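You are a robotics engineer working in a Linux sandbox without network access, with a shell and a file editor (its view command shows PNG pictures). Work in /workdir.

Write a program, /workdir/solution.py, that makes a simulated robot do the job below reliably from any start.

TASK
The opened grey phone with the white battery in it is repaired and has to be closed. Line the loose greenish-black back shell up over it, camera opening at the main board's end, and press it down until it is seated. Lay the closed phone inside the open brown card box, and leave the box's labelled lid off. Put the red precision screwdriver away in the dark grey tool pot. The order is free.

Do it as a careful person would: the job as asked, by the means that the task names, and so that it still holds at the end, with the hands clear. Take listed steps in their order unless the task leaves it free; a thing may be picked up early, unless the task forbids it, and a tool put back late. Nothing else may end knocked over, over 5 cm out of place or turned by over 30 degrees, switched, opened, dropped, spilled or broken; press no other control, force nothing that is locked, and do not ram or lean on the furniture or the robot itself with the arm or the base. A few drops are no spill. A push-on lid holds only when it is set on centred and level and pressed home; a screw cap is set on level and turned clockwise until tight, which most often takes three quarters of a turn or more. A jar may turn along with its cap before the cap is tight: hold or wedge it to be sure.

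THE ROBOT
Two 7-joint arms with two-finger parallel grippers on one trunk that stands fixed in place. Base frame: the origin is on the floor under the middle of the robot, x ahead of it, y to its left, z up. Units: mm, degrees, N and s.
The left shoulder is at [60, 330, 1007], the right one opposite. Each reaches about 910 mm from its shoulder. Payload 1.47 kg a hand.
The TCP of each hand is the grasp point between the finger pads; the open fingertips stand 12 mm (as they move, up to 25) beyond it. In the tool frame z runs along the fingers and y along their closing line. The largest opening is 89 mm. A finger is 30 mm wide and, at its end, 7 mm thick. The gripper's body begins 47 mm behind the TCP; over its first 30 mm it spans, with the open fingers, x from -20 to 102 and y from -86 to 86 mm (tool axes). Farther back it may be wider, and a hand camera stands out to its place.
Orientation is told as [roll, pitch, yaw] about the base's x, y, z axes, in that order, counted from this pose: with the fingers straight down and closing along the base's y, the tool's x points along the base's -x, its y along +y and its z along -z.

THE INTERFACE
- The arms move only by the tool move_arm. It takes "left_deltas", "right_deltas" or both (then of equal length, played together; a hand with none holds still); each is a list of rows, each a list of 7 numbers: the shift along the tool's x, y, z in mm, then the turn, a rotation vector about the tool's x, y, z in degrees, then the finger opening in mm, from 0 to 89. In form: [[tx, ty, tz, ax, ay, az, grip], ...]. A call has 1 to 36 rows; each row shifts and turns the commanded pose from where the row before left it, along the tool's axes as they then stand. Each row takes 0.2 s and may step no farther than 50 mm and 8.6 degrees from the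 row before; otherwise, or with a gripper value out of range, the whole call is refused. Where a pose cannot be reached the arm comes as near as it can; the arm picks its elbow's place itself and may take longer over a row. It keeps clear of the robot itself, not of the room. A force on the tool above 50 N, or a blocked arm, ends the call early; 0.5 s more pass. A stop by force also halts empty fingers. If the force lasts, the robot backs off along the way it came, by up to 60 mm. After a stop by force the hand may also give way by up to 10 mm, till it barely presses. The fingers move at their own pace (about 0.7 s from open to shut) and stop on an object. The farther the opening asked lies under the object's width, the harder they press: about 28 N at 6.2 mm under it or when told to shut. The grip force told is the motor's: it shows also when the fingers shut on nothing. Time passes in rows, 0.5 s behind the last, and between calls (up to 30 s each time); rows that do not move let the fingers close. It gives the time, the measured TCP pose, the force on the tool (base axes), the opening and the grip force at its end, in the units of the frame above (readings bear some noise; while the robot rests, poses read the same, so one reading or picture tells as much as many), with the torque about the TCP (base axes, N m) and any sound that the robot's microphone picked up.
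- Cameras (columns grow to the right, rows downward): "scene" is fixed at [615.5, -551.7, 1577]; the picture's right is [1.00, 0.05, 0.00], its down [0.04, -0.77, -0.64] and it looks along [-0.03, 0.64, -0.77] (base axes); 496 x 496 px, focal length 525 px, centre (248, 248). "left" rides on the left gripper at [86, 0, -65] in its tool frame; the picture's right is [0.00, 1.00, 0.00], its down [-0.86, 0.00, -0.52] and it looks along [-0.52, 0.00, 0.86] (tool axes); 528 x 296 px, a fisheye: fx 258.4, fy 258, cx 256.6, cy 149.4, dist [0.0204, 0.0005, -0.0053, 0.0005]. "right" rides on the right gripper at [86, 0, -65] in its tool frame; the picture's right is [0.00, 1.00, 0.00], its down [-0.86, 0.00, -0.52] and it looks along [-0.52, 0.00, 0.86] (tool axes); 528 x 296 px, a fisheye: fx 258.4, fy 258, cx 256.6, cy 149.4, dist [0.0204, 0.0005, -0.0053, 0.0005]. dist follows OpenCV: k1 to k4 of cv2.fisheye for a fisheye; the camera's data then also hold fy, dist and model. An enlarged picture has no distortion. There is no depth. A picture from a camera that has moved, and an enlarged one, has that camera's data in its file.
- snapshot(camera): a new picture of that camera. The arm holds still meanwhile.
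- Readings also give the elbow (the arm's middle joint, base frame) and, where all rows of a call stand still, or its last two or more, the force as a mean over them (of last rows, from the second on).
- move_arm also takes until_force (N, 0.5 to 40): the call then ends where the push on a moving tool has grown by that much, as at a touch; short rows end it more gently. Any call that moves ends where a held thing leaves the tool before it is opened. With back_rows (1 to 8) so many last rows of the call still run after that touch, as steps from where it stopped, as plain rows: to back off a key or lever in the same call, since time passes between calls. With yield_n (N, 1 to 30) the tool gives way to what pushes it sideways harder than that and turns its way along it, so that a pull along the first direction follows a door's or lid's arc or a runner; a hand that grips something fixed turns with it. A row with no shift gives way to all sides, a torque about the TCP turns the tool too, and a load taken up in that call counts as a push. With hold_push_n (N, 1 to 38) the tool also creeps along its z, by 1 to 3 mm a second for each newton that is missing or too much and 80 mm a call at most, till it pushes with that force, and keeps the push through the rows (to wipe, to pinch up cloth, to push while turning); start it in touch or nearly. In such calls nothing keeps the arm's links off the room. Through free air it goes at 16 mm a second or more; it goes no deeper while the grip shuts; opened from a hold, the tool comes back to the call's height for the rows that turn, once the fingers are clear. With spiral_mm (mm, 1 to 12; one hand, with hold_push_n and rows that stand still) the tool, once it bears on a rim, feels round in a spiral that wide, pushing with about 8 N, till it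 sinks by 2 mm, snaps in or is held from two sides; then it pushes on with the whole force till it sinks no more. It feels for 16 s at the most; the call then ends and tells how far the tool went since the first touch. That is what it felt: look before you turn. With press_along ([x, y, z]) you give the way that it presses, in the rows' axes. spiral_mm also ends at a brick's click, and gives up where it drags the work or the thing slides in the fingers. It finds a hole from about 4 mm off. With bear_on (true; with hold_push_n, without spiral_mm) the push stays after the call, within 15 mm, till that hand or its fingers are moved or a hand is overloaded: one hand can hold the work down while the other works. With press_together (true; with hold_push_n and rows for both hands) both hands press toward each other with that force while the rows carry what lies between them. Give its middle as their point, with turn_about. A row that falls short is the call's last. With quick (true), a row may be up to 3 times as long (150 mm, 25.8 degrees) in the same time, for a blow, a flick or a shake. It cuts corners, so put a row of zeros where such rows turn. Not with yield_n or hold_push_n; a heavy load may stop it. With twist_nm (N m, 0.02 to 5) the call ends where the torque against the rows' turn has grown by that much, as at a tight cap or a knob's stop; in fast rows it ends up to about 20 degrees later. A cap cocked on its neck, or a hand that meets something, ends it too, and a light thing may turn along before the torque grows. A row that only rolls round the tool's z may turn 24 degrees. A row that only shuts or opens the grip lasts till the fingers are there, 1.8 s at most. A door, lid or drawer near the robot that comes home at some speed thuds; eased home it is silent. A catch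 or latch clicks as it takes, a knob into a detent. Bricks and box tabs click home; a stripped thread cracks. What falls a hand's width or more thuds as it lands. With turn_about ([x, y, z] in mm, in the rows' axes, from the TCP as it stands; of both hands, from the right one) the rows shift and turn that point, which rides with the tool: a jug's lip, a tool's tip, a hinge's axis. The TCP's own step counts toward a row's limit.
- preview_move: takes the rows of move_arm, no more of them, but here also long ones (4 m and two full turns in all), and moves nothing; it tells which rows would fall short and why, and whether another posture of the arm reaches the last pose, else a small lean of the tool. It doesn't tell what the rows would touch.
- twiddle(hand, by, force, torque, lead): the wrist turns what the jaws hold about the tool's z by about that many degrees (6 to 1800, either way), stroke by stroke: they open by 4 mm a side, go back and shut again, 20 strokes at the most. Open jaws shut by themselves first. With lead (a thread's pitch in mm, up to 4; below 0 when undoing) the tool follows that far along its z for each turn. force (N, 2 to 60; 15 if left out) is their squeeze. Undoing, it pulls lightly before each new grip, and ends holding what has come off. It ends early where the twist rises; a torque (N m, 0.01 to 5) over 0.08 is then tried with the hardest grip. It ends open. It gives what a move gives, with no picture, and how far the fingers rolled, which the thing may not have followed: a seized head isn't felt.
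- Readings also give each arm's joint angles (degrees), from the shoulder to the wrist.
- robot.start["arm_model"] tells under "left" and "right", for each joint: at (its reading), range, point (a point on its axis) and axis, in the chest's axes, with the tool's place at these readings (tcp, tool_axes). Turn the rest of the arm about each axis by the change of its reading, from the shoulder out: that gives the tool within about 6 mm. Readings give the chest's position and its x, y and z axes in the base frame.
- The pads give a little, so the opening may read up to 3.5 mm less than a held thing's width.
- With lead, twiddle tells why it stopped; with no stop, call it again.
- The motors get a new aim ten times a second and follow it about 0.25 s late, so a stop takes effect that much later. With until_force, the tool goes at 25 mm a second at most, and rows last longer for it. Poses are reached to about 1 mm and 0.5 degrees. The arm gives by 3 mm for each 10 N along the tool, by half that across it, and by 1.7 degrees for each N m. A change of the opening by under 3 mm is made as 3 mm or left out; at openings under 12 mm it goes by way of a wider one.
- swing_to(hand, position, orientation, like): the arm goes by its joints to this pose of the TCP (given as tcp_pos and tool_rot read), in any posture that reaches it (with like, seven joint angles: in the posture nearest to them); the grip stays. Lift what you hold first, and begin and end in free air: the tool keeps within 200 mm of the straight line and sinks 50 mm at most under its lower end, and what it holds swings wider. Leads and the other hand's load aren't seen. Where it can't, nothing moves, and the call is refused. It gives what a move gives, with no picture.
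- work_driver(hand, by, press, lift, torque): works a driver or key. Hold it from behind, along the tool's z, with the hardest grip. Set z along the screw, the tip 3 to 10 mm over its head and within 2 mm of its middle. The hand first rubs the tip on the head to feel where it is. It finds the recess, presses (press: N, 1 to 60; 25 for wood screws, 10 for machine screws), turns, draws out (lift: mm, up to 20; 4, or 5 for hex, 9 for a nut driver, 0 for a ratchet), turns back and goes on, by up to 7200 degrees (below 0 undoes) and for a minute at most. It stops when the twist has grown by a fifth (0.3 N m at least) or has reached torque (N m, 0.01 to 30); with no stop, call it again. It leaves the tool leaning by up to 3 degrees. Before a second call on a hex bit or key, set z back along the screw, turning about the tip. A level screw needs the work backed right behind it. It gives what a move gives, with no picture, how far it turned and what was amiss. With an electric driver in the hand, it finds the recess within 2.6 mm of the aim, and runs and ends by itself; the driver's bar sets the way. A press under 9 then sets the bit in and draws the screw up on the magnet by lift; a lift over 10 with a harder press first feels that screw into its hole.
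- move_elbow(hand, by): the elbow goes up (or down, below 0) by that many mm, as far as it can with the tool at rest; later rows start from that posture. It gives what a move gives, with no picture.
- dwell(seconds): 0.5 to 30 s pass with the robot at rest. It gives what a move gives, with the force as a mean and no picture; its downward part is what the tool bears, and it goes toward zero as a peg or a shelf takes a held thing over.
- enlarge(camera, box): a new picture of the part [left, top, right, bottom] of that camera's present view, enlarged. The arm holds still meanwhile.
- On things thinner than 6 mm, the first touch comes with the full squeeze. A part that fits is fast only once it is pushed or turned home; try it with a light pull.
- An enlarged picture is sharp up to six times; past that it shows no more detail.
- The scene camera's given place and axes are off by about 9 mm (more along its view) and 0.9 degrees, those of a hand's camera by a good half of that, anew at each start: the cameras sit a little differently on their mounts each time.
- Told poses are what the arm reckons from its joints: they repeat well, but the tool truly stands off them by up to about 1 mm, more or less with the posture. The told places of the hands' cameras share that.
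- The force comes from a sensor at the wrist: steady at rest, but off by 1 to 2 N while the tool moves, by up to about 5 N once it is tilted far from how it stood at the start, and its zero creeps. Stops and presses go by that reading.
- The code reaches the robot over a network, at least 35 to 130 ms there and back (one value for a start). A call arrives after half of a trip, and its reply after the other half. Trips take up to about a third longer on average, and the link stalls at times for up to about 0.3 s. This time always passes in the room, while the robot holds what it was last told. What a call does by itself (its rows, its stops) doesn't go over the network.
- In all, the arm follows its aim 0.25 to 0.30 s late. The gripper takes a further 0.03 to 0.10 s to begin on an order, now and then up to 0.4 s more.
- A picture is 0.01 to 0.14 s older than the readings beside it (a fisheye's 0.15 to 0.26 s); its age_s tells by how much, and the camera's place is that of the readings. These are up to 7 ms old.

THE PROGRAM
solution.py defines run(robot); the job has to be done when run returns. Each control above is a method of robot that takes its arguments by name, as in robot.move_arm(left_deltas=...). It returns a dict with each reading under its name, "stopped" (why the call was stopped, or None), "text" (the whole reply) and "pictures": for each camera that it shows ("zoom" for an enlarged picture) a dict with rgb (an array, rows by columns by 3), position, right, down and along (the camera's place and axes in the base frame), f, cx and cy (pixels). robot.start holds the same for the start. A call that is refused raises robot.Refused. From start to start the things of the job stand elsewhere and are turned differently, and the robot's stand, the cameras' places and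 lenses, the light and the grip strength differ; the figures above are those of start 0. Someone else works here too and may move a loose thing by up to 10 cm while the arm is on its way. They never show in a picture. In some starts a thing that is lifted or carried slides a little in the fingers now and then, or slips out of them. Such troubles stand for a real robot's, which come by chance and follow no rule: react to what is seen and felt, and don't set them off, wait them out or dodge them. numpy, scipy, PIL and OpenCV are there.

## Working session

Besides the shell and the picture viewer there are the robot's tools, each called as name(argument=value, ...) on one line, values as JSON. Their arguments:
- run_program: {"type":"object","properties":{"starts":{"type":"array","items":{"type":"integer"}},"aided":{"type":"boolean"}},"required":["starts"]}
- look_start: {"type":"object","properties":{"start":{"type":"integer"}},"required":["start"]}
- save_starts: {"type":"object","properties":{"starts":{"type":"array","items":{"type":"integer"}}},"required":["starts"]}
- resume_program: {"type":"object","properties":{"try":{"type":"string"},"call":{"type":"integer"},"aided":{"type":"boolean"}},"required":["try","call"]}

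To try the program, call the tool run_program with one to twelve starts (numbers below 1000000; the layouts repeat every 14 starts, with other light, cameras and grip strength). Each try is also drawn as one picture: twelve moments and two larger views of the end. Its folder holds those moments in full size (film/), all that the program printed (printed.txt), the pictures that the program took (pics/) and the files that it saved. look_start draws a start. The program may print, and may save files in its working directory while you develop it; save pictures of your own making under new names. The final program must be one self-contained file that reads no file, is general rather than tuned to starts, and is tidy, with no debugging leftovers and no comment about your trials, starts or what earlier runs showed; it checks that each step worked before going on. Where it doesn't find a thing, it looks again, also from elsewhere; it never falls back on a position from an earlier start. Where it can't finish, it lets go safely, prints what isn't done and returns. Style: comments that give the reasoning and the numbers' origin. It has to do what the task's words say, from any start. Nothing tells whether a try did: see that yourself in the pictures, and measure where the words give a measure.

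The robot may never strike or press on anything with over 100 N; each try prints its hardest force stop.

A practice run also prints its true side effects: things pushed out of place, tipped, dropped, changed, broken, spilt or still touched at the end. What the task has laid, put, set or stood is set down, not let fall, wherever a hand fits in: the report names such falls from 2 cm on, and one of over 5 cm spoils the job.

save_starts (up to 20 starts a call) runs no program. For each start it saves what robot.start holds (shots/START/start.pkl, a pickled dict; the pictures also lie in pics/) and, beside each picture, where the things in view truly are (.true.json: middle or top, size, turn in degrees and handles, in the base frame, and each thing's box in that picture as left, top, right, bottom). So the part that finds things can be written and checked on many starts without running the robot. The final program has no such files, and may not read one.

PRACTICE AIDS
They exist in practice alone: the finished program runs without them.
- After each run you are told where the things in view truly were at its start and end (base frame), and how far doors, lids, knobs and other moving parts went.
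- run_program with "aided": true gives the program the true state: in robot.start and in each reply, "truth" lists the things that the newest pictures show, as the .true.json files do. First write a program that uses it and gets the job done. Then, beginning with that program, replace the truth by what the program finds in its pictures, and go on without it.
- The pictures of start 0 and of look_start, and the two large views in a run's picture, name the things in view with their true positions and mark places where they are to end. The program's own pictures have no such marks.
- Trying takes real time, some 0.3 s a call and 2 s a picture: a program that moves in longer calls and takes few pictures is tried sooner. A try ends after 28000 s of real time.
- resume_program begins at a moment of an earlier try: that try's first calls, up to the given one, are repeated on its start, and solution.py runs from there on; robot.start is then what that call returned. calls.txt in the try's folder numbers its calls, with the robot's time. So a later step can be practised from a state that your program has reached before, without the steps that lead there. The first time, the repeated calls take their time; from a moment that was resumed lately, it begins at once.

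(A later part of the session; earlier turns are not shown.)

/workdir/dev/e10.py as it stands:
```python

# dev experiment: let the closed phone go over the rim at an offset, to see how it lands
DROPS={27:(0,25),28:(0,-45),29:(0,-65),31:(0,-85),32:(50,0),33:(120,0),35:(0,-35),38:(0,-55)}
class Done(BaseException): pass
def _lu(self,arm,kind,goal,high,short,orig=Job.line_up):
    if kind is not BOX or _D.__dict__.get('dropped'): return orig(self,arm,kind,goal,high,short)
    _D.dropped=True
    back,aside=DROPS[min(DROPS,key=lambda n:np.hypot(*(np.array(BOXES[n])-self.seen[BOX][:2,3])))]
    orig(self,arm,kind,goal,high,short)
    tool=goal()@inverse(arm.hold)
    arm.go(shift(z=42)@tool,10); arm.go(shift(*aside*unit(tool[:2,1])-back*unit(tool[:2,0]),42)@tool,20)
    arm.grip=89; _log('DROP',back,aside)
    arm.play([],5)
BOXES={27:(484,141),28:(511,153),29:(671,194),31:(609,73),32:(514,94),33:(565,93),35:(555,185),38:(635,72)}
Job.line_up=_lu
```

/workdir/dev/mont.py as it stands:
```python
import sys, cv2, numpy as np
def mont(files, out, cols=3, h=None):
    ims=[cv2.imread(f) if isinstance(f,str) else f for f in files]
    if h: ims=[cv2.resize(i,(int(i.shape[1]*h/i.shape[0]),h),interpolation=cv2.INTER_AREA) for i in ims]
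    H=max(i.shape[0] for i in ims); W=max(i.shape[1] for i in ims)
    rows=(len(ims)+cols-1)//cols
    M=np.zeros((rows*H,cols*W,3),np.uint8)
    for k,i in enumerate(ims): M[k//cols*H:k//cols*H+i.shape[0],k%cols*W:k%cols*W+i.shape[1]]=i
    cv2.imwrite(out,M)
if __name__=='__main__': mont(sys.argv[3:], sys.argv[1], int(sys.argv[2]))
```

run_program(starts=[27,28,29,31,32,33], aided=true)

```text
start 27: the program ran to its end; ended at 1025 s after 578 calls; force stops 0; side effects: none; picture: runs/020_start27/film.png
truly, at the start (base frame, mm): opened grey phone middle [765.0, -79.0, 753.0], turned -90.0 degrees; brown card job box top [484.0, 141.0, 752.0], turned -94.0 degrees; red precision screwdriver middle [594.0, -121.0, 754.0], turned 0.0 degrees; grey tool pot middle [767.0, 216.0, 790.0], turned -171.0 degrees; brown card job box middle [484.0, 141.0, 767.0], turned -94.0 degrees; blue bottle cap middle [788.0, 329.0, 1061.0], turned -50.0 degrees; brown card job box lid middle [580.0, 450.0, 758.0], turned -90.0 degrees; black back shell middle [640.0, -220.0, 754.0], turned -90.0 degrees; large water bottle middle [788.0, 329.0, 907.0], turned -50.0 degrees
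truly, at the end (base frame, mm): opened grey phone middle [502.0, 148.0, 771.0], turned -4.0 degrees; brown card job box top [489.0, 144.0, 752.0], turned -94.0 degrees; red precision screwdriver middle [766.0, 213.0, 796.0], turned -37.0 degrees; grey tool pot middle [767.0, 216.0, 790.0], turned -171.0 degrees; brown card job box lid middle [580.0, 450.0, 758.0], turned -90.0 degrees; blue bottle cap middle [788.0, 329.0, 1061.0], turned -50.0 degrees; large water bottle middle [788.0, 329.0, 907.0], turned -50.0 degrees
truly, parts that move: grey phone power key slides from 0 (shut) to 1 (open) mm: -0 at the start, -0 to -0 on the way, -0 at the end; black phone power key slides from 0 (shut) to 1 (open) mm: -0 at the start, -0 to -0 on the way, -0 at the end; watch bracelet end turns from 0 (shut) to 100 (open) degrees: -0 at the start, -0 to -0 on the way, -0 at the end; clear swing hood turns from 0 (shut) to 72 (open) degrees: -0 at the start, -0 to -0 on the way, -0 at the end
Done: close the phone. Trouble (lay the closed phone in the box): the closed phone has left the fingers. Trouble (lay the closed phone in the box): the phone isn't felt where it was seen. Trouble (lay the closed phone in the box): the phone isn't felt where it was seen. Trouble (lay the closed phone in the box): the phone isn't felt where it was seen. Trouble (lay the closed phone in the box): the phone doesn't come to lie in the box. Trouble (lay the closed phone in the box): the phone doesn't come to lie in the box. Trouble (lay the closed phone in the box): the phone doesn't come to lie in the box. Trouble (lay the closed phone in the box): the phone doesn't come to lie in the box. Done: put the screwdriver in the pot. Not done: lay the closed phone in the box. | 157 pics 1453 s real

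start 28: the program ran to its end; ended at 381 s after 187 calls; force stops 0; side effects: none; picture: runs/020_start28/film.png
truly, at the start (base frame, mm): opened grey phone middle [765.0, -129.0, 753.0], turned -90.0 degrees; brown card job box top [511.0, 153.0, 752.0], turned 84.0 degrees; red precision screwdriver middle [594.0, -171.0, 754.0], turned 0.0 degrees; grey tool pot middle [874.0, 151.0, 790.0], turned 39.0 degrees; brown card job box middle [511.0, 153.0, 767.0], turned 84.0 degrees; blue bottle cap middle [788.0, 279.0, 1061.0], turned -50.0 degrees
truly, at the end (base frame, mm): opened grey phone middle [488.0, 154.0, 774.0], turned -7.0 degrees; brown card job box top [510.0, 152.0, 752.0], turned 83.0 degrees; red precision screwdriver middle [873.0, 144.0, 796.0], turned -99.0 degrees; grey tool pot middle [875.0, 151.0, 790.0], turned 39.0 degrees; brown card job box lid middle [580.0, 400.0, 758.0], turned -90.0 degrees; blue bottle cap middle [788.0, 279.0, 1061.0], turned -50.0 degrees; black main board middle [495.0, 203.0, 776.0], turned -7.0 degrees; black back shell middle [489.0, 153.0, 776.0], turned -7.0 degrees
truly, parts that move: grey phone power key slides from 0 (shut) to 1 (open) mm: -0 at the start, -0 to -0 on the way, -0 at the end; black phone power key slides from 0 (shut) to 1 (open) mm: -0 at the start, -0 to -0 on the way, -0 at the end; watch bracelet end turns from 0 (shut) to 100 (open) degrees: -0 at the start, -0 to -0 on the way, -0 at the end; clear swing hood turns from 0 (shut) to 72 (open) degrees: -0 at the start, -0 to -0 on the way, -0 at the end
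Done: close the phone. Trouble (lay the closed phone in the box): the closed phone has left the fingers. Trouble (lay the closed phone in the box): the phone isn't felt where it was seen. Trouble (lay the closed phone in the box): the phone isn't felt where it was seen. Trouble (lay the closed phone in the box): the phone isn't felt where it was seen. Trouble (lay the closed phone in the box): the phone isn't felt where it was seen. Trouble (lay the closed phone in the box): the phone isn't felt where it was seen. Trouble (lay the closed phone in the box): the phone isn't felt where it was seen. Trouble (lay the closed phone in the box): the phone isn't felt where it was seen. Done: put the screwdriver in the pot. Not done: lay the closed phone in the box. | 48 pics 545 s real

start 29: the program ran to its end; ended at 314 s after 156 calls; force stops 0; side effects: none; picture: runs/020_start29/film.png
truly, at the start (base frame, mm): opened grey phone middle [815.0, -29.0, 753.0], turned -90.0 degrees; brown card job box top [671.0, 194.0, 752.0], turned 76.0 degrees; red precision screwdriver middle [644.0, -71.0, 754.0], turned 0.0 degrees; grey tool pot middle [845.0, 226.0, 790.0], turned -53.0 degrees; brown card job box middle [671.0, 194.0, 767.0], turned 76.0 degrees
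truly, at the end (base frame, mm): opened grey phone middle [588.0, 216.0, 753.0], turned -12.0 degrees; brown card job box top [676.0, 193.0, 752.0], turned 78.0 degrees; red precision screwdriver middle [848.0, 232.0, 796.0], turned -102.0 degrees; grey tool pot middle [846.0, 225.0, 790.0], turned -53.0 degrees; brown card job box lid middle [630.0, 500.0, 758.0], turned -90.0 degrees; blue bottle cap middle [838.0, 379.0, 1061.0], turned -50.0 degrees; black main board middle [598.0, 265.0, 755.0], turned -12.0 degrees; black back shell middle [588.0, 216.0, 755.0], turned -12.0 degrees
truly, parts that move: grey phone power key slides from 0 (shut) to 1 (open) mm: -0 at the start, -0 to -0 on the way, -0 at the end; blue phone power key slides from 0 (shut) to 1 (open) mm: -0 at the start, -0 to -0 on the way, -0 at the end; black phone power key slides from 0 (shut) to 1 (open) mm: -0 at the start, -0 to -0 on the way, -0 at the end; clear swing hood turns from 0 (shut) to 72 (open) degrees: -0 at the start, -0 to -0 on the way, -0 at the end
Done: close the phone. Trouble (lay the closed phone in the box): the closed phone has left the fingers. Trouble (lay the closed phone in the box): there is no free spot for the phone. Trouble (lay the closed phone in the box): there is no free spot for the phone. Trouble (lay the closed phone in the box): there is no free spot for the phone. Trouble (lay the closed phone in the box): there is no free spot for the phone. Trouble (lay the closed phone in the box): there is no free spot for the phone. Trouble (lay the closed phone in the box): there is no free spot for the phone. Trouble (lay the closed phone in the box): there is no free spot for the phone. Done: put the screwdriver in the pot. Not done: lay the closed phone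 in the box. | 42 pics 490 s real

start 31: the program ran to its end; ended at 475 s after 262 calls; force stops 0; side effects: job box was pushed out of place; picture: runs/020_start31/film.png
truly, at the start (base frame, mm): opened grey phone middle [765.0, -79.0, 753.0], turned -90.0 degrees; brown card job box top [609.0, 73.0, 752.0], turned -136.0 degrees; red precision screwdriver middle [594.0, -121.0, 754.0], turned 0.0 degrees; grey tool pot middle [869.0, 178.0, 790.0], turned 83.0 degrees; brown card job box middle [609.0, 73.0, 767.0], turned -136.0 degrees; blue bottle cap middle [788.0, 329.0, 1061.0], turned -50.0 degrees; large water bottle middle [788.0, 329.0, 907.0], turned -50.0 degrees; brown card job box lid middle [580.0, 450.0, 758.0], turned -90.0 degrees
truly, at the end (base frame, mm): opened grey phone middle [697.0, -15.0, 753.0], turned -37.0 degrees; brown card job box top [782.0, -75.0, 753.0], turned -115.0 degrees; red precision screwdriver middle [867.0, 171.0, 796.0], turned -172.0 degrees; grey tool pot middle [869.0, 178.0, 790.0], turned 83.0 degrees; brown card job box lid middle [580.0, 450.0, 758.0], turned -90.0 degrees; blue bottle cap middle [788.0, 329.0, 1061.0], turned -50.0 degrees; large water bottle middle [788.0, 329.0, 907.0], turned -50.0 degrees
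truly, parts that move: grey phone power key slides from 0 (shut) to 1 (open) mm: -0 at the start, -0 to -0 on the way, -0 at the end; black phone power key slides from 0 (shut) to 1 (open) mm: -0 at the start, -0 to -0 on the way, -0 at the end; watch bracelet end turns from 0 (shut) to 100 (open) degrees: -0 at the start, -0 to -0 on the way, -0 at the end; clear swing hood turns from 0 (shut) to 72 (open) degrees: -0 at the start, -0 to -0 on the way, -0 at the end
Done: close the phone. Trouble (lay the closed phone in the box): the closed phone has left the fingers. Trouble (lay the closed phone in the box): the closed phone is no longer where it was seen Trouble (lay the closed phone in the box): the fingers shut to 67.9 mm, not on the closed  Trouble (lay the closed phone in the box): no hand can move the closed phone to where it c Trouble (lay the closed phone in the box): the closed phone is no longer where it was seen Trouble (lay the closed phone in the box): the closed phone is no longer where it was seen Trouble (lay the closed phone in the box): the fingers shut to 66.5 mm, not on the closed  Trouble (lay the closed phone in the box): the closed phone doesn't lie still within reach Done: put the screwdriver in the pot. Not done: lay the closed phone in the box. | 83 pics 769 s real

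start 32: the program ran to its end; ended at 484 s after 261 calls; force stops 0; side effects: none; picture: runs/020_start32/film.png
truly, at the start (base frame, mm): opened grey phone middle [765.0, -129.0, 753.0], turned -90.0 degrees; brown card job box top [514.0, 94.0, 752.0], turned 84.0 degrees; red precision screwdriver middle [594.0, -171.0, 754.0], turned 0.0 degrees; grey tool pot middle [762.0, 96.0, 790.0], turned 156.0 degrees; brown card job box middle [514.0, 94.0, 767.0], turned 84.0 degrees
truly, at the end (base frame, mm): opened grey phone middle [514.0, 84.0, 757.0], turned -6.0 degrees; brown card job box top [514.0, 96.0, 752.0], turned 84.0 degrees; red precision screwdriver middle [765.0, 89.0, 796.0], turned -66.0 degrees; grey tool pot middle [762.0, 96.0, 790.0], turned 156.0 degrees; brown card job box lid middle [580.0, 400.0, 758.0], turned -90.0 degrees; blue bottle cap middle [788.0, 279.0, 1061.0], turned -50.0 degrees
truly, parts that move: grey phone power key slides from 0 (shut) to 1 (open) mm: -0 at the start, -0 to -0 on the way, -0 at the end; black phone power key slides from 0 (shut) to 1 (open) mm: -0 at the start, -0 to -0 on the way, -0 at the end; clear swing hood turns from 0 (shut) to 72 (open) degrees: -0 at the start, -0 to -0 on the way, -0 at the end; watch bracelet end turns from 0 (shut) to 100 (open) degrees: -0 at the start, -0 to -0 on the way, -0 at the end
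Done: close the phone. Trouble (lay the closed phone in the box): the closed phone has left the fingers. Trouble (lay the closed phone in the box): the phone doesn't come to lie in the box. Trouble (lay the closed phone in the box): the phone isn't felt where it was seen. Done: lay the closed phone in the box. Done: put the screwdriver in the pot. | 71 pics 721 s real

start 33: the program ran to its end; ended at 510 s after 253 calls; force stops 0; side effects: none; picture: runs/020_start33/film.png
truly, at the start (base frame, mm): opened grey phone middle [765.0, -79.0, 753.0], turned -90.0 degrees; brown card job box top [565.0, 93.0, 752.0], turned -61.0 degrees; red precision screwdriver middle [594.0, -121.0, 754.0], turned 0.0 degrees; grey tool pot middle [753.0, 131.0, 790.0], turned 176.0 degrees; brown card job box middle [565.0, 93.0, 767.0], turned -61.0 degrees; black back shell middle [640.0, -220.0, 754.0], turned -90.0 degrees
truly, at the end (base frame, mm): opened grey phone middle [649.0, -44.0, 770.0], turned 29.0 degrees; brown card job box top [564.0, 95.0, 752.0], turned -61.0 degrees; red precision screwdriver middle [757.0, 125.0, 796.0], turned -11.0 degrees; grey tool pot middle [753.0, 132.0, 790.0], turned 176.0 degrees; brown card job box lid middle [580.0, 450.0, 758.0], turned -90.0 degrees; large water bottle middle [788.0, 329.0, 907.0], turned -50.0 degrees
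truly, parts that move: grey phone power key slides from 0 (shut) to 1 (open) mm: -0 at the start, -0 to -0 on the way, -0 at the end; black phone power key slides from 0 (shut) to 1 (open) mm: -0 at the start, -0 to -0 on the way, -0 at the end; watch bracelet end turns from 0 (shut) to 100 (open) degrees: -0 at the start, -0 to -0 on the way, -0 at the end; clear swing hood turns from 0 (shut) to 72 (open) degrees: -0 at the start, -0 to -0 on the way, -0 at the end
Done: close the phone. Trouble (lay the closed phone in the box): the closed phone has left the fingers. Trouble (lay the closed phone in the box): the closed phone is no longer where it was seen Trouble (lay the closed phone in the box): the closed phone is no longer where it was seen Trouble (lay the closed phone in the box): the closed phone is no longer where it was seen Trouble (lay the closed phone in the box): the closed phone is no longer where it was seen Trouble (lay the closed phone in the box): the closed phone is no longer where it was seen Trouble (lay the closed phone in the box): the closed phone is no longer where it was seen Trouble (lay the closed phone in the box): the closed phone is no longer where it was seen Done: put the screwdriver in the pot. Not done: lay the closed phone in the box. | 79 pics 836 s real
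```

```bash
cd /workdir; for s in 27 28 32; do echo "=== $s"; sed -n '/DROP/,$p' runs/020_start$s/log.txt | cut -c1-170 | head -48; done
```

```text
=== 27
127 DROP 0 25
Trouble (lay the closed phone in the box): the closed phone has left the fingers.
130  #66 travel r [ 420. -440. 1110.   -0.   15.   -0.] n 16 m 15 top 1110 
135  #67 travel l [ 640.   40. 1100.   -0.   31.    0.] n 12 m 15 top 1109 
138  v16 find closed phone 0.64 c0.98 ring 0.00/0.00 (498.9 140.5 749.7 y87.2 t0)  T[503, 139, 775] y-4.0 t27 z[755.0, 796.0]
138  #69 travel l [ 420.  440. 1110.   -0.   15.    0.] n 12 m 15 top 1110 
143  #70 travel r [ 640.  -40. 1100.   -0.   31.   -0.] n 12 m 15 top 1109 
147  v17 find closed phone 0.35 c0.82 ring 0.00/0.00 (502.1 117.8 749.7 y86.0 t0)  T[503, 139, 775] y-4.0 t27 z[755.0, 796.0]
150  #73 travel r [456. 146. 878.  -0.  31.  50.] n 9 m 15 top 1075 
153  v18 judge closed phone 0.60 c0.83 ring 0.39/0.00 (502.9 139.4 770.8 y86.4 t36)  T[503, 139, 775] y-4.0 t27 z[755.0, 796.0]
153  v19 find closed phone 0.83 c0.82 ring 0.23/0.00 (504.6 139.5 769.9 y86.4 t30)  T[503, 139, 775] y-4.0 t27 z[755.0, 796.0]
153  v20 judge box 0.84 c0.61 (484.3 142.0 745.7 y87.2 t0)  T[484, 141, 767] y-94.0 t0 z[750.0, 784.0]
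156   #78 grip 0.0 tips z 849.2 Fz 0.1
156  #78 travel r [508. 148. 849.  -0.   8.  47.] n 4 m 15 top 870 
162   #81 touch off [ 0.7 -0.   7.8  0.3 -0.2  0. ] z 811.6 stopped
169  #84 travel r [448. 147. 878.  -0.  31.  51.] n 4 m 15 top 878 
171  v21 judge closed phone 0.38 c0.43 ring 0.00/0.00 (479.1 147.1 783.0 y86.2 t1)  T[502, 139, 775] y-4.0 t27 z[755.0, 796.0]
171  v22 find closed phone 0.67 c0.81 ring 0.06/0.00 (506.3 142.0 751.9 y85.9 t0)  T[502, 139, 775] y-4.0 t27 z[755.0, 796.0]
171  v23 judge box 0.82 c0.58 (484.7 141.7 745.9 y87.1 t0)  T[484, 141, 767] y-94.0 t0 z[750.0, 784.0]
174   #89 grip 0.0 tips z 849.1 Fz 0.1
174  #89 travel r [514. 150. 832.  -0.   8.  47.] n 4 m 15 top 866 
178   #91 touch off [ 0.8 -0.2 27.6  0.1  0.3 -0. ] z 814.6 stopped
Trouble (lay the closed phone in the box): the phone isn't felt where it was seen.
180  #92 travel r [ 420. -440. 1110.   -0.   15.   -0.] n 17 m 15 top 1110 
186  #94 travel r [460. 147. 878.  -0.  31.  50.] n 16 m 15 top 1094 
191  v24 judge closed phone 0.88 c0.87 ring 0.45/0.00 (505.5 139.8 770.1 y86.4 t28)  T[503, 139, 775] y-4.0 t27 z[755.0, 796.0]
191  v25 judge box 0.82 c0.48 (484.9 142.0 745.8 y87.1 t0)  T[485, 141, 767] y-94.0 t0 z[750.0, 784.0]
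193   #98 grip 0.0 tips z 851.2 Fz -0.1
193  #98 travel r [509. 149. 849.  -0.   8.  47.] n 4 m 15 top 872 
200   #101 touch off [-0.2  0.6  6.9  0.4  0.4 -0. ] z 811.0 stopped
206  #104 travel r [449. 147. 878.  -0.  31.  51.] n 4 m 15 top 878 
208  v26 judge closed phone 0.35 c0.47 ring 0.00/0.00 (480.4 146.9 784.5 y85.9 t2)  T[503, 139, 775] y-4.0 t27 z[755.0, 796.0]
208  v27 find closed phone 0.83 c0.86 ring 0.28/0.00 (504.7 139.3 769.4 y85.9 t31)  T[503, 139, 775] y-4.0 t27 z[755.0, 796.0]
208  v28 judge box 0.82 c0.63 (485.3 141.6 745.6 y87.0 t0)  T[485, 141, 767] y-94.0 t0 z[750.0, 784.0]
212   #109 grip 0.0 tips z 850.1 Fz -0.4
212  #109 travel r [508. 148. 848.  -0.   8.  47.] n 4 m 15 top 871 
218   #112 touch off [ 0.2  0.1  7.9  0.1 -0.1  0.1] z 811.1 stopped
224  #115 travel r [449. 147. 878.  -0.  31.  51.] n 4 m 15 top 878 
226  v29 judge closed phone 0.36 c0.53 ring 0.00/0.00 (481.1 146.6 786.6 y85.9 t1)  T[503, 140, 775] y-4.0 t27 z[755.0, 796.0]
226  v30 find closed phone 0.67 c0.83 ring 0.07/0.00 (506.6 142.2 751.6 y85.8 t0)  T[503, 140, 775] y-4.0 t27 z[755.0, 796.0]
226  v31 judge box 0.81 c0.59 (485.6 141.9 745.8 y86.9 t0)  T[485, 141, 767] y-94.0 t0 z[750.0, 784.0]
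229   #120 grip 0.0 tips z 850.0 Fz -0.4
229  #120 travel r [515. 151. 832.  -0.   8.  47.] n 4 m 15 top 867 
233   #122 touch off [-0.3 -0.1 27.3 -0.1  0.1 -0. ] z 814.0 stopped
Trouble (lay the closed phone in the box): the phone isn't felt where it was seen.
235  #123 travel r [ 420. -440. 1110.   -0.   15.   -0.] n 17 m 15 top 1110 
241  #125 travel r [460. 147. 878.  -0.  31.  50.] n 16 m 15 top 1096 
246    joints [-69. -45. 112. 112.  78.  35. -50.]
=== 28
129 DROP 0 -45
Trouble (lay the closed phone in the box): the closed phone has left the fingers.
132  #68 travel r [ 420. -440. 1110.   -0.   15.   -0.] n 17 m 15 top 1110 
136  #69 travel l [ 640.   40. 1100.   -0.   31.    0.] n 12 m 15 top 1108 
140  v16 find closed phone 0.51 c0.94 ring 0.00/0.00 (492.7 154.9 786.9 y84.5 t4)  T[490, 154, 776] y-6.0 t29 z[755.0, 798.0]
140  #71 travel l [ 420.  440. 1110.   -0.   15.    0.] n 12 m 15 top 1110 
145  #72 travel r [ 640.  -40. 1100.   -0.   31.   -0.] n 12 m 15 top 1109 
149  v17 find closed phone 0.30 c0.80 ring 0.00/0.00 (678.7 156.9 750.2 y89.9 t0)  T[490, 154, 776] y-6.0 t29 z[755.0, 798.0]
149  #74 travel r [ 420. -440. 1110.   -0.   15.   -0.] n 12 m 15 top 1110 
153  #75 travel l [ 500.  300. 1100.   -0.   31.    0.] n 5 m 15 top 1108 
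155  v18 find closed phone 0.72 c0.77 ring 0.00/0.00 (480.2 127.0 750.5 y84.6 t0)  T[490, 154, 776] y-6.0 t29 z[755.0, 798.0]
155  #77 travel l [ 420.  440. 1110.   -0.   15.    0.] n 5 m 15 top 1110 
159  #78 travel r [ 500. -300. 1100.   -0.   31.    0.] n 5 m 15 top 1109 
161  v19 find closed phone 0.47 c0.96 ring 0.00/0.00 (884.0 -565.5 783.6 y-1.7 t3)  T[490, 154, 776] y-6.0 t29 z[755.0, 798.0]
164  #81 travel r [459. 145. 878.  -0.  31.  50.] n 13 m 15 top 1082 
168  v20 judge closed phone 0.64 c0.89 ring 0.00/0.00 (483.1 124.7 746.4 y83.7 t0)  T[490, 154, 776] y-6.0 t29 z[755.0, 798.0]
168  v21 find closed phone 0.63 c0.90 ring 0.00/0.00 (482.8 126.0 747.8 y83.7 t0)  T[490, 154, 776] y-6.0 t29 z[755.0, 798.0]
168  v22 judge box 0.94 c0.70 (509.8 153.7 747.9 y83.6 t0)  T[511, 153, 767] y84.0 t0 z[750.0, 784.0]
171   #86 grip 0.0 tips z 849.2 Fz -0.6
171  #86 travel r [491. 133. 827.  -0.   8.  47.] n 4 m 15 top 865 
175   #88 touch off [ 0.2  0.7 27.9  0.1  0.2 -0.1] z 809.4 stopped
Trouble (lay the closed phone in the box): the phone isn't felt where it was seen.
177  #89 travel r [ 420. -440. 1110.   -0.   15.   -0.] n 17 m 15 top 1110 
183  #91 travel r [461. 144. 878.  -0.  31.  50.] n 16 m 15 top 1097 
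188  v23 judge closed phone 0.64 c0.92 ring 0.00/0.00 (482.7 125.3 747.4 y83.4 t0)  T[490, 154, 776] y-6.0 t29 z[755.0, 798.0]
188  v24 find closed phone 0.66 c0.86 ring 0.00/0.00 (482.4 126.2 747.8 y83.4 t0)  T[490, 154, 776] y-6.0 t29 z[755.0, 798.0]
188  v25 judge box 0.92 c0.71 (509.6 153.4 747.6 y83.4 t0)  T[511, 153, 767] y84.0 t0 z[750.0, 784.0]
191   #96 grip 0.0 tips z 849.2 Fz -0.7
191  #96 travel r [491. 134. 828.  -0.   8.  47.] n 4 m 15 top 865 
195   #98 touch off [ 0.3  0.4 27.   0.  -0.1  0.3] z 809.5 stopped
Trouble (lay the closed phone in the box): the phone isn't felt where it was seen.
196  #99 travel r [ 420. -440. 1110.   -0.   15.   -0.] n 17 m 15 top 1110 
203  #101 travel r [460. 144. 878.  -0.  31.  50.] n 16 m 15 top 1093 
207  v26 judge closed phone 0.63 c0.88 ring 0.01/0.00 (482.3 126.0 747.5 y83.6 t0)  T[490, 154, 776] y-6.0 t29 z[755.0, 797.0]
207  v27 find closed phone 0.55 c0.89 ring 0.00/0.00 (486.8 159.5 747.6 y83.5 t0)  T[490, 154, 776] y-6.0 t29 z[755.0, 797.0]
207  v28 judge box 0.93 c0.69 (509.8 154.0 747.5 y83.5 t0)  T[511, 153, 767] y84.0 t0 z[750.0, 784.0]
211   #106 grip 0.0 tips z 850.4 Fz -0.4
211  #106 travel r [490. 134. 828.  -0.   8.  47.] n 4 m 15 top 866 
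214   #108 touch off [ 0.2 -0.3 27.2 -0.1  0.2 -0.2] z 809.8 stopped
Trouble (lay the closed phone in the box): the phone isn't felt where it was seen.
216  #109 travel r [ 420. -440. 1110.   -0.   15.   -0.] n 17 m 15 top 1110 
223  #111 travel r [460. 145. 878.  -0.  31.  50.] n 16 m 15 top 1097 
227  v29 judge closed phone 0.63 c0.90 ring 0.00/0.00 (483.0 124.9 747.1 y83.6 t0)  T[490, 154, 776] y-6.0 t29 z[755.0, 797.0]
227  v30 find closed phone 0.62 c0.89 ring 0.00/0.00 (482.7 125.6 747.7 y83.5 t0)  T[490, 154, 776] y-6.0 t29 z[755.0, 797.0]
227  v31 judge box 0.92 c0.71 (509.6 153.5 747.5 y83.5 t0)  T[511, 153, 767] y84.0 t0 z[750.0, 784.0]
230   #116 grip 0.0 tips z 846.4 Fz -0.5
230  #116 travel r [491. 133. 827.  -0.   8.  47.] n 4 m 15 top 863 
234   #118 touch off [ 0.   0.2 27.2  0.2 -0.2 -0.1] z 809.4 stopped
=== 32
132 DROP 50 0
Trouble (lay the closed phone in the box): the closed phone has left the fingers.
135  #70 travel r [ 420. -440. 1110.   -0.   15.    0.] n 14 m 15 top 1110 
139  #71 travel l [ 640.   40. 1100.   -0.   31.   -0.] n 12 m 15 top 1109 
142  v17 find closed phone 0.63 c0.99 ring 0.00/0.00 (512.7 49.4 772.0 y83.2 t15)  T[510, 49, 778] y-7.0 t14 z[755.0, 801.0]
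142  #73 travel l [ 420.  440. 1110.   -0.   15.   -0.] n 12 m 15 top 1110 
147  #74 travel r [ 640.  -40. 1100.   -0.   31.    0.] n 12 m 15 top 1109 
150  v18 find closed phone 0.55 c0.93 ring 0.12/0.00 (495.9 50.0 750.5 y78.6 t0)  T[510, 49, 778] y-7.0 t14 z[755.0, 801.0]
154  #77 travel r [478.  76. 878.  -0.  31.  44.] n 8 m 15 top 1071 
156  v19 judge closed phone 0.70 c0.98 ring 0.00/0.00 (510.0 51.5 770.0 y84.0 t16)  T[510, 49, 778] y-7.0 t14 z[755.0, 801.0]
156  v20 find closed phone 0.81 c0.98 ring 0.04/0.00 (510.0 48.6 769.1 y84.9 t15)  T[510, 49, 778] y-7.0 t14 z[755.0, 801.0]
156  v21 judge box 0.95 c0.45 (512.2 94.1 747.9 y84.2 t0)  T[514, 95, 767] y84.0 t0 z[750.0, 784.0]
160   #82 grip 0.0 tips z 850.2 Fz -0.5
160  #82 travel r [519.  58. 849.  -0.   8.  40.] n 4 m 15 top 871 
166   #85 touch off [ 0.7 -0.1  4.5 -0.1 -0.3 -0. ] z 808.4 stopped
174  #88 travel r [477.  99. 878.  -0.  31.  46.] n 4 m 15 top 878 
176  v22 judge closed phone 0.35 c0.90 ring 0.00/0.00 (513.9 93.3 763.6 y83.8 t13)  T[513, 74, 775] y-7.0 t12 z[756.0, 794.0]
176  v23 find closed phone 0.80 c0.97 ring 0.00/0.00 (512.4 77.5 767.7 y84.2 t15)  T[513, 74, 775] y-7.0 t12 z[756.0, 794.0]
176  v24 judge box 0.89 c0.40 (512.9 94.1 747.9 y84.1 t0)  T[514, 95, 767] y84.0 t0 z[750.0, 784.0]
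179   #93 grip 0.0 tips z 849.3 Fz -0.5
179  #93 travel r [521.  88. 848.  -0.   8.  42.] n 4 m 15 top 870 
186   #96 touch off [ 0.2  0.9  1.2  0.1 -0.  -0. ] z 803.7 stopped
193  #99 travel r [478.  99. 878.  -0.  31.  46.] n 4 m 15 top 878 
195  v25 judge closed phone 0.38 c0.90 ring 0.00/0.00 (514.3 95.2 763.6 y83.8 t13)  T[513, 77, 775] y-7.0 t12 z[756.0, 794.0]
195  v26 find closed phone 0.79 c0.97 ring 0.00/0.00 (512.8 80.5 767.5 y84.2 t15)  T[513, 77, 775] y-7.0 t12 z[756.0, 794.0]
195  v27 judge box 0.89 c0.40 (512.7 94.4 748.0 y84.1 t0)  T[514, 95, 767] y84.0 t0 z[750.0, 784.0]
199   #104 grip 0.0 tips z 849.3 Fz -0.4
199  #104 travel r [522.  90. 847.  -0.   8.  42.] n 4 m 15 top 870 
206   #107 touch off [ 0.3 -0.3  1.8  0.1  0.1  0.1] z 804.1 stopped
212  #110 travel r [477.  99. 878.  -0.  31.  46.] n 4 m 15 top 878 
214  v28 judge closed phone 0.38 c0.89 ring 0.00/0.00 (513.9 95.3 763.9 y83.9 t13)  T[513, 80, 774] y-7.0 t11 z[756.0, 793.0]
214  v29 find closed phone 0.80 c0.97 ring 0.00/0.00 (512.7 82.9 767.2 y84.2 t15)  T[513, 80, 774] y-7.0 t11 z[756.0, 793.0]
214  v30 judge box 0.87 c0.39 (512.0 93.6 747.8 y84.1 t0)  T[514, 95, 767] y84.0 t0 z[750.0, 784.0]
217   #115 grip 0.0 tips z 849.5 Fz -0.2
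217  #115 travel r [522.  93. 847.  -0.   8.  42.] n 4 m 15 top 870 
224   #118 touch off [ 0.2  0.3  1.5 -0.2  0.  -0.1] z 803.5 stopped
230  #121 travel r [477.  98. 878.  -0.  31.  46.] n 4 m 15 top 878 
232  v31 judge closed phone 0.40 c0.89 ring 0.00/0.00 (513.5 93.3 763.5 y83.8 t12)  T[513, 81, 773] y-7.0 t11 z[756.0, 791.0]
232  v32 find closed phone 0.79 c0.97 ring 0.00/0.00 (512.4 84.1 766.0 y84.1 t14)  T[513, 81, 773] y-7.0 t11 z[756.0, 791.0]
232  v33 judge box 0.86 c0.39 (512.3 94.4 747.9 y84.1 t0)  T[514, 95, 767] y84.0 t0 z[750.0, 784.0]
236   #126 grip 0.0 tips z 850.3 Fz -0.7
236  #126 travel r [521.  94. 846.  -0.   8.  43.] n 4 m 15 top 871 
243   #129 touch off [-0.6  0.6  1.2 -0.2 -0.3  0. ] z 802.1 stopped
249  #132 travel r [477.  99. 878.  -0.  31.  46.] n 4 m 15 top 878 
250  v34 judge closed phone 0.40 c0.88 ring 0.00/0.00 (513.4 92.9 763.6 y83.9 t12)  T[513, 81, 773] y-7.0 t11 z[756.0, 791.0]
250  v35 find closed phone 0.82 c0.97 ring 0.00/0.00 (512.8 84.3 766.3 y84.1 t14)  T[513, 81, 773] y-7.0 t11 z[756.0, 791.0]
250  v36 judge box 0.89 c0.40 (512.7 94.3 748.1 y84.2 t0)  T[514, 95, 767] y84.0 t0 z[750.0, 784.0]
254   #137 grip 0.0 tips z 849.1 Fz -0.7
```

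```bash
cd /workdir && for s in 31 33; do echo "=== $s"; sed -n '/DROP/,$p' runs/020_start$s/log.txt | cut -c1-170 | head -44; done
```

```text
=== 31
122 DROP 0 -85
124   #63 r at [543.1 126.2 839.1   0.5  18.8  42.6] F [ 0.31 -0.17 -1.06] w 88.5  thud
Trouble (lay the closed phone in the box): the closed phone has left the fingers.
125  #64 travel r [ 420. -440. 1110.   -0.   15.   -0.] n 16 m 15 top 1110 
129  #65 travel l [ 640.   40. 1100.   -0.   31.   -0.] n 12 m 15 top 1108 
132  v16 find closed phone 0.86 c0.96 ring 0.10/0.00 (558.2 125.0 769.3 y43.1 t23)  T[552, 132, 771] y-46.0 t26 z[751.0, 791.0]
132  #67 travel l [ 420.  440. 1110.   -0.   15.    0.] n 12 m 15 top 1110 
137  #68 travel r [ 640.  -40. 1100.   -0.   31.   -0.] n 12 m 15 top 1108 
141  v17 find closed phone 0.57 c0.50 ring 0.00/0.00 (1011.6 192.5 749.5 y89.1 t0)  T[552, 132, 771] y-46.0 t26 z[751.0, 791.0]
144  #71 travel r [549. 103. 878.  -0.  31.  42.] n 8 m 15 top 1074 
147  v18 judge closed phone 0.73 c0.98 ring 0.00/0.01 (556.9 130.0 771.3 y43.6 t25)  T[552, 132, 771] y-46.0 t26 z[751.0, 791.0]
147  v19 find closed phone 0.73 c0.98 ring 0.00/0.00 (555.2 132.4 769.3 y44.8 t32)  T[552, 132, 771] y-46.0 t26 z[751.0, 791.0]
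147  v20 judge box 0.93 c0.74 (611.4 72.1 745.8 y43.9 t0)  T[611, 71, 767] y-136.0 t0 z[750.0, 784.0]
150   #76 grip 0.0 tips z 849.9 Fz -1.0
150  #76 travel r [563. 141. 851.  -0.   8.  43.] n 4 m 15 top 872 
157   #79 touch off [ 0.3 -0.1 -2.2 -0.2 -0.3 -0.1] z 803.3 stopped
171 PICK closed phone right
171  #82 travel r [691. -35. 817.  -0.  31.  44.] n 3 m 15 top 836 
173  v21 judge closed phone 0.21 c0.80 ring 0.00/0.00 (707.5 -20.8 749.2 y42.8 t0)  T[690, -16, 771] y-41.0 t26 z[751.0, 791.0]
173  v22 find closed phone 0.65 c0.96 ring 0.01/0.00 (658.5 -56.5 747.4 y48.6 t0)  T[690, -16, 771] y-41.0 t26 z[751.0, 791.0]
173 picked False
173 PICK closed phone right
173  #85 travel r [644. -73. 814.  -0.  31.  49.] n 2 m 15 top 815 
175  v23 judge closed phone 0.36 c0.85 ring 0.00/0.00 (659.1 -56.4 746.7 y48.9 t0)  T[690, -16, 771] y-41.0 t26 z[751.0, 791.0]
175  v24 find closed phone 0.70 c0.96 ring 0.00/0.00 (692.0 -21.2 751.6 y48.7 t0)  T[690, -16, 771] y-41.0 t26 z[751.0, 791.0]
175 picked False
175 PICK closed phone right
175  #88 travel r [678. -37. 818.  -0.  31.  49.] n 2 m 15 top 818 
177  v25 judge closed phone 0.50 c0.93 ring 0.00/0.00 (691.3 -20.6 751.1 y48.7 t0)  T[690, -16, 771] y-41.0 t26 z[751.0, 791.0]
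177  v26 find closed phone 0.58 c0.93 ring 0.00/0.00 (672.0 -43.1 751.0 y48.7 t0)  T[690, -16, 771] y-41.0 t26 z[751.0, 791.0]
Trouble (lay the closed phone in the box): the closed phone is no longer where it was seen.
179  #92 travel r [ 420. -440. 1110.   -0.   15.   -0.] n 14 m 15 top 1110 
183  #93 travel l [ 500.  300. 1100.   -0.   31.   -0.] n 5 m 15 top 1107 
185  v27 find closed phone 0.85 c0.90 ring 0.00/0.00 (687.6 -18.1 770.7 y48.2 t28) 
185  #95 travel l [ 420.  440. 1110.   -0.   15.    0.] n 5 m 15 top 1110 
188  #96 travel r [ 500. -300. 1100.   -0.   31.   -0.] n 5 m 15 top 1107 
190  v28 find closed phone 0.84 c0.95 ring 0.05/0.00 (693.4 -22.6 770.7 y49.1 t25) 
190 PICK closed phone right
190  #98 travel r [673. -34. 817.  -0.  31.  48.] n 11 m 15 top 1074 
196    joints [-125.  -45.  143.   97.   74.   34.  -75.]
196  v29 judge closed phone 0.57 c0.94 ring 0.00/0.00 (690.3 -20.6 748.1 y48.7 t0)  T[690, -16, 771] y-41.0 t26 z[751.0, 791.0]
196  v30 find closed phone 0.59 c0.98 ring 0.00/0.00 (695.0 -15.5 747.0 y48.8 t0)  T[690, -16, 771] y-41.0 t26 z[751.0, 791.0]
204   #104 touch off [ 0.3  0.4  0.9 -0.7 -0.2  0.7] z 772.7 stopped
205  v31 fit closed phone 0.59 (690.4 -22.1 751.1 y48.8 t0)  T[690, -16, 771] y-41.0 t26 z[751.0, 791.0]
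=== 33
127 DROP 120 0
Trouble (lay the closed phone in the box): the closed phone has left the fingers.
130  #67 travel r [ 420. -440. 1110.   -0.   15.   -0.] n 16 m 15 top 1110 
135  #68 travel l [ 640.   40. 1100.   -0.   31.    0.] n 12 m 15 top 1110 
138  v16 find closed phone 0.78 c0.80 ring 0.00/0.00 (627.1 -21.5 768.9 y119.0 t14)  T[630, -25, 777] y29.0 t17 z[751.0, 802.0]
138  #70 travel l [ 420.  440. 1110.   -0.   15.    0.] n 12 m 15 top 1110 
143  #71 travel r [ 640.  -40. 1100.   -0.   31.   -0.] n 12 m 15 top 1107 
146  v17 find closed phone 0.75 c0.66 ring 0.00/0.00 (631.8 -24.7 769.6 y119.2 t15)  T[631, -27, 776] y29.0 t16 z[751.0, 801.0]
149  #74 travel r [562.  40. 878.  -0.  31.  36.] n 7 m 15 top 1068 
152    joints [-85. -41. 117. 113.  74.  30. -49.]
152  v18 judge closed phone 0.48 c0.87 ring 0.00/0.00 (622.9 -10.6 779.4 y117.8 t8)  T[631, -27, 776] y29.0 t16 z[751.0, 801.0]
152  v19 find closed phone 0.84 c0.97 ring 0.02/0.00 (630.3 -22.8 768.7 y118.8 t14)  T[631, -27, 776] y29.0 t16 z[751.0, 801.0]
152  v20 judge box 0.92 c0.81 (564.5 96.3 745.1 y119.1 t0)  T[565, 94, 767] y-61.0 t0 z[750.0, 784.0]
156   #79 grip 0.0 tips z 850.4 Fz 1.0
156  #79 travel r [641. -19. 849.  -0.   8.  28.] n 4 m 15 top 871 
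162   #82 touch off [-0.6  1.   4.4  0.   0.3  0.1] z 807.9 stopped
169 PICK closed phone right
169  #84 travel r [667. -40. 817.  -0.  31. -61.] n 14 m 15 top 845 
173  v21 judge closed phone 0.05 c0.45 ring 0.00/0.00 (689.6 -82.3 749.9 y120.7 t0)  T[638, -33, 775] y29.0 t15 z[751.0, 798.0]
173  v22 find closed phone 0.75 c0.74 ring 0.00/0.00 (636.0 -31.8 751.0 y119.5 t0)  T[638, -33, 775] y29.0 t15 z[751.0, 798.0]
173 picked False
173 PICK closed phone right
173  #87 travel r [649. -54. 818.  -0.  42. 119.] n 29 m 13 top 818 
181  v23 judge closed phone 0.41 c0.71 ring 0.00/0.00 (632.3 -29.8 753.7 y122.3 t0)  T[638, -33, 775] y29.0 t15 z[751.0, 798.0]
181  v24 find closed phone 0.60 c0.80 ring 0.00/0.00 (632.5 -15.2 751.5 y114.8 t0)  T[638, -33, 775] y29.0 t15 z[751.0, 798.0]
181 picked False
181 PICK closed phone right
181  #90 travel r [642. -35. 818.   0.  31. 115.] n 3 m 15 top 818 
183  v25 judge closed phone 0.29 c0.77 ring 0.00/0.00 (632.2 -14.2 753.3 y115.3 t0)  T[638, -33, 775] y29.0 t15 z[751.0, 798.0]
183  v26 find closed phone 0.62 c0.83 ring 0.00/0.01 (634.8 -27.5 752.9 y118.7 t0)  T[638, -33, 775] y29.0 t15 z[751.0, 798.0]
183 picked False
183 PICK closed phone right
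183  #93 travel r [647. -50. 820.  -0.  42. 119.] n 2 m 15 top 820 
185  v27 judge closed phone 0.46 c0.75 ring 0.00/0.00 (635.6 -28.5 753.7 y118.8 t0)  T[638, -33, 775] y29.0 t15 z[751.0, 798.0]
185  v28 find closed phone 0.50 c0.79 ring 0.00/0.00 (632.6 -15.1 750.4 y115.1 t0)  T[638, -33, 775] y29.0 t15 z[751.0, 798.0]
Trouble (lay the closed phone in the box): the closed phone is no longer where it was seen.
187  #97 travel r [ 420. -440. 1110.   -0.   15.   -0.] n 24 m 15 top 1110 
193  #98 travel l [ 500.  300. 1100.   -0.   31.   -0.] n 5 m 15 top 1107 
195  v29 find closed phone 0.61 c0.70 ring 0.00/0.00 (624.8 3.0 784.7 y118.2 t1) 
195  #100 travel l [ 420.  440. 1110.   -0.   15.    0.] n 5 m 15 top 1110 
198  #101 travel r [ 500. -300. 1100.   -0.   31.   -0.] n 5 m 15 top 1107 
200  v30 find closed phone 0.84 c0.99 ring 0.22/0.00 (639.3 -32.0 769.6 y120.3 t18)  T[638, -33, 775] y29.0 t15 z[751.0, 798.0]
204  #104 travel r [567.  36. 878.  -0.  31.  36.] n 11 m 15 top 1080 
207    joints [-82. -49. 109. 112.  82.  38. -51.]
```

```bash
cd /workdir && grep -l "left the fingers" runs/01[2-8]*/log.txt; for s in 017_start20 018_start37; do echo "== $s"; grep -B3 -A3 "left the fingers" runs/$s/log.txt | grep -v "joints" | cut -c1-190; done | head -90
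```

```text
runs/012_start10/log.txt
runs/012_start3/log.txt
runs/012_start4/log.txt
runs/017_start16/log.txt
runs/017_start20/log.txt
runs/017_start21/log.txt
runs/018_start30/log.txt
runs/018_start37/log.txt
runs/018_start38/log.txt
== 017_start20
106  v12 fit closed phone 0.88 (764.8 -79.2 748.9 y0.9)  T[764, -79, 756] y-89.0 t0 z[752.0, 759.0]
108   #52 grip 76.4 tips z 750.4 Fz -0.2
110   #53 r at [743.1 -80.1 797.8   0.1  31.1   0.8] F [ 0.06  0.19 -0.32] w 65.5 STOP stopped in row 6 (right hand): the held thing left the tool; the commanded pose is now the measured one
Trouble (lay the closed phone in the box): the closed phone has left the fingers.
112  #54 travel r [ 420. -440. 1110.   -0.   15.    0.] n 15 m 15 top 1110
116  #55 travel l [ 560.  160. 1100.   -0.   31.    0.] n 8 m 15 top 1110
118  v13 find closed phone 0.80 c0.89 ring 0.07/0.00 (754.2 -75.9 750.8 y-0.8) 
--
144 picked True
144  #71 travel r [502. 229. 837.  -0.  20.  -8.] n 16 m 11 top 837
146   #72 r at [672.2   8.4 808.5  -0.3  27.6  -2.1] F [ 0.3 -0.2 -0.9] w 65.5 STOP stopped in row 5 (right hand): the held thing left the tool; the commanded pose is now the measured one 
Trouble (lay the closed phone in the box): the closed phone has left the fingers.
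147  #73 travel r [ 420. -440. 1110.   -0.   15.    0.] n 15 m 15 top 1110
151  #74 travel l [ 560.  160. 1100.   -0.   31.    0.] n 8 m 15 top 1109
154  v18 find closed phone 0.70 c0.78 ring 0.00/0.00 (722.8 -41.3 751.6 y0.3)  T[729, -46, 756] y-91.0 t0 z[752.0, 759.0]
--
180 picked True
180  #90 travel r [502. 229. 836.   0.  20.  -8.] n 14 m 10 top 836
182   #91 r at [634.2  52.5 811.1   0.2  27.3  -3.8] F [ 0.6  0.5 -0.8] w 65.5 STOP stopped in row 6 (right hand): the held thing left the tool; the commanded pose is now the measured one 
Trouble (lay the closed phone in the box): the closed phone has left the fingers.
183  #92 travel r [ 420. -440. 1110.   -0.   15.    0.] n 16 m 15 top 1110
187  #93 travel l [ 560.  160. 1100.   -0.   31.    0.] n 8 m 15 top 1108
190  v23 find closed phone 0.59 c0.70 ring 0.11/0.00 (687.2 2.2 750.9 y-8.4)  T[692, -2, 756] y-96.0 t0 z[752.0, 759.0]
--
298  #163 travel r [706. 108. 944. -11.  72.  62.] n 32 m 15 top 944
300   #164 r at [ 608.7 -140.7  819.5    0.   -12.7  -61. ] F [ 0.8 -0.4 -0.5] w 0.0 STOP stopped in row 5 (right hand): the held thing left the tool; the commanded pose is now the measured 
Trouble (put the screwdriver in the pot): the screwdriver has left the fingers.
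302  #165 travel r [ 420. -440. 1110.   -0.   15.    0.] n 12 m 15 top 1110
305  #166 travel l [ 560.  160. 1100.   -0.   31.    0.] n 8 m 15 top 1108
308  v45 find screwdriver 0.86 c0.96 (535.5 -106.9 750.0 y79.6)  T[540, -110, 754] y171.0 t88 z[745.0, 762.0]
--
461  #255 travel r [706. 108. 943. -11.  72.  62.] n 34 m 15 top 943
465   #256 r at [583.  -80.9 845.    0.1   0.4 -24.4] F [ 0.5  0.  -0.1] w 0.0 STOP stopped in row 13 (right hand): the held thing left the tool; the commanded pose is now the measured one t
Trouble (put the screwdriver in the pot): the screwdriver has left the fingers.
466  #257 travel r [ 420. -440. 1110.   -0.   15.    0.] n 12 m 15 top 1110
470  #258 travel l [ 560.  160. 1100.   -0.   31.    0.] n 8 m 15 top 1108
472  v68 find screwdriver 0.73 c0.60 (558.0 -91.3 749.9 y-40.1)  T[532, -71, 754] y48.0 t88 z[745.0, 762.0]
--
553  v81 fit screwdriver 0.59 (534.8 -74.4 750.0 y138.7)  T[532, -71, 754] y48.0 t88 z[745.0, 762.0]
555   #305 grip 10.1 tips z 750.2 Fz 0.4
557   #306 r at [ 569.9 -104.4  804.2    0.2  -20.2  -41.7] F [ 0.52  0.19 -0.82] w 0.0 STOP stopped in row 6 (right hand): the held thing left the tool; the commanded pose is now the measur
Trouble (put the screwdriver in the pot): the screwdriver has left the fingers.
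558  #307 travel r [ 420. -440. 1110.   -0.   15.    0.] n 12 m 15 top 1110
562  #308 travel l [ 560.  160. 1100.   -0.   31.    0.] n 8 m 15 top 1110
564  v82 find screwdriver 0.83 c0.89 (519.8 -75.5 749.9 y130.7)  T[522, -80, 754] y-140.0 t88 z[745.0, 762.0]
--
646  #354 travel r [679. 145. 943.  12.  70.  13.] n 26 m 15 top 943
652   #355 r at [642.4  68.5 901.3   4.4  37.5  24.4] F [ 0.2  0.2 -0.7] w 0.0 STOP stopped in row 20 (right hand): the held thing left the tool; the commanded pose is now the measured one t
Trouble (put the screwdriver in the pot): the screwdriver has left the fingers.
653  #356 travel r [ 420. -440. 1110.   -0.   15.    0.] n 15 m 15 top 1110
657  #357 travel l [ 560.  160. 1100.   -0.   31.    0.] n 8 m 15 top 1108
659  v94 find screwdriver 0.90 c0.89 (544.2 51.2 750.0 y-131.0)  T[545, 47, 754] y-40.0 t88 z[745.0, 762.0]
== 018_start37
113 picked True
113  #58 travel r [661.  56. 842.   0.  30.  79.] n 14 m 12 top 842
115   #59 r at [739.9 -27.6 842.6   0.3  37.5  29.8] F [ 0.3 -0.6 -0.7] w 65.5 STOP stopped in row 7 (right hand): the held thing left the tool; the commanded pose is now the measured one th
Trouble (lay the closed phone in the box): the closed phone has left the fingers.
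116  #60 travel r [ 420. -440. 1110.   -0.   15.    0.] n 15 m 15 top 1110
120  #61 travel l [ 560.  160. 1100.   -0.   31.   -0.] n 8 m 15 top 1109
122  v14 find closed phone 0.70 c0.85 ring 0.04/0.00 (775.7 -44.6 751.8 y12.0) 
--
146  #77 travel r [660.  56. 842.  -1.  30.  79.] n 12 m 12 top 842
147   #78 r at [736.  -32.9 843.6  -0.4  39.9  24.2] F [-0.2  0.2  0.1] w 65.5 STOP stopped in row 4 (right hand): the held thing left the tool; the commanded pose is now the measured one th
Trouble (lay the closed phone in the box): the closed phone has left the fingers.
148  #79 travel r [ 420. -440. 1110.   -0.   15.    0.] n 15 m 15 top 1110
152  #80 travel l [ 560.  160. 1100.   -0.   31.   -0.] n 8 m 15 top 1110
155  v19 find closed phone 0.72 c0.83 ring 0.04/0.00 (765.9 -46.8 751.9 y12.0) 
--
243  #131 travel l [815. 198. 948.  -0.  59. -12.] n 40 m 11 top 948
245   #132 l at [ 562.   -88.   806.6    0.2  -19.2 -175. ] F [ 0.1  0.4 -0.3] w 0.0 STOP stopped in row 5 (left hand): the held thing left the tool; the commanded pose is now the measured o
Trouble (put the screwdriver in the pot): the screwdriver has left the fingers.
246  #133 travel l [ 420.  440. 1110.   -0.   15.   -0.] n 27 m 15 top 1110
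253  #134 travel l [ 560.  160. 1100.   -0.   31.   -0.] n 8 m 15 top 1109
255  v32 find screwdriver 0.77 c0.64 (642.9 -109.1 749.9 y6.1)  T[641, -113, 754] y95.0 t88 z[745.0, 762.0]
```

```bash
cd /workdir && python3 dev/mont.py viz/m1.jpg 4 runs/020_start27/v18.jpg runs/020_start27/v22.jpg runs/020_start28/v20.jpg runs/020_start28/v21.jpg runs/020_start32/v20.jpg runs/020_start31/v18.jpg runs/020_start33/v19.jpg runs/020_start29/v18.jpg; sed -n '/DROP/,$p' runs/020_start29/log.txt | cut -c1-170 | head -14
```

```text
129 DROP 0 -65
Trouble (lay the closed phone in the box): the closed phone has left the fingers.
132  #71 travel r [ 420. -440. 1110.   -0.   15.    0.] n 18 m 15 top 1110 
137  #72 travel l [ 640.   40. 1100.   -0.   31.   -0.] n 12 m 15 top 1110 
140  v19 find closed phone 0.80 c0.99 ring 0.00/0.00 (588.0 222.8 748.5 y77.9 t0)  T[588, 216, 755] y-12.0 t0 z[752.0, 759.0]
140  #74 travel l [ 420.  440. 1110.   -0.   15.   -0.] n 12 m 15 top 1110 
145  #75 travel r [ 640.  -40. 1100.   -0.   31.    0.] n 12 m 15 top 1107 
149  v20 find closed phone 0.70 c0.95 ring 0.07/0.00 (585.9 221.4 749.0 y77.8 t0)  T[588, 216, 755] y-12.0 t0 z[752.0, 759.0]
152  #78 travel r [594. 213. 878.  -0.  31.  45.] n 9 m 15 top 1076 
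154  v21 judge closed phone 0.66 c0.82 ring 0.01/0.00 (588.3 220.5 747.0 y78.1 t0)  T[588, 216, 755] y-12.0 t0 z[752.0, 759.0]
154  v22 find closed phone 0.79 c0.85 ring 0.03/0.00 (592.0 216.5 749.9 y78.4 t0)  T[588, 216, 755] y-12.0 t0 z[752.0, 759.0]
154  v23 judge box 0.97 c0.65 (675.5 194.1 747.0 y77.6 t0)  T[676, 193, 767] y78.0 t0 z[750.0, 784.0]
Trouble (lay the closed phone in the box): there is no free spot for the phone.
157  #83 travel r [ 420. -440. 1110.   -0.   15.    0.] n 18 m 15 top 1110 
```

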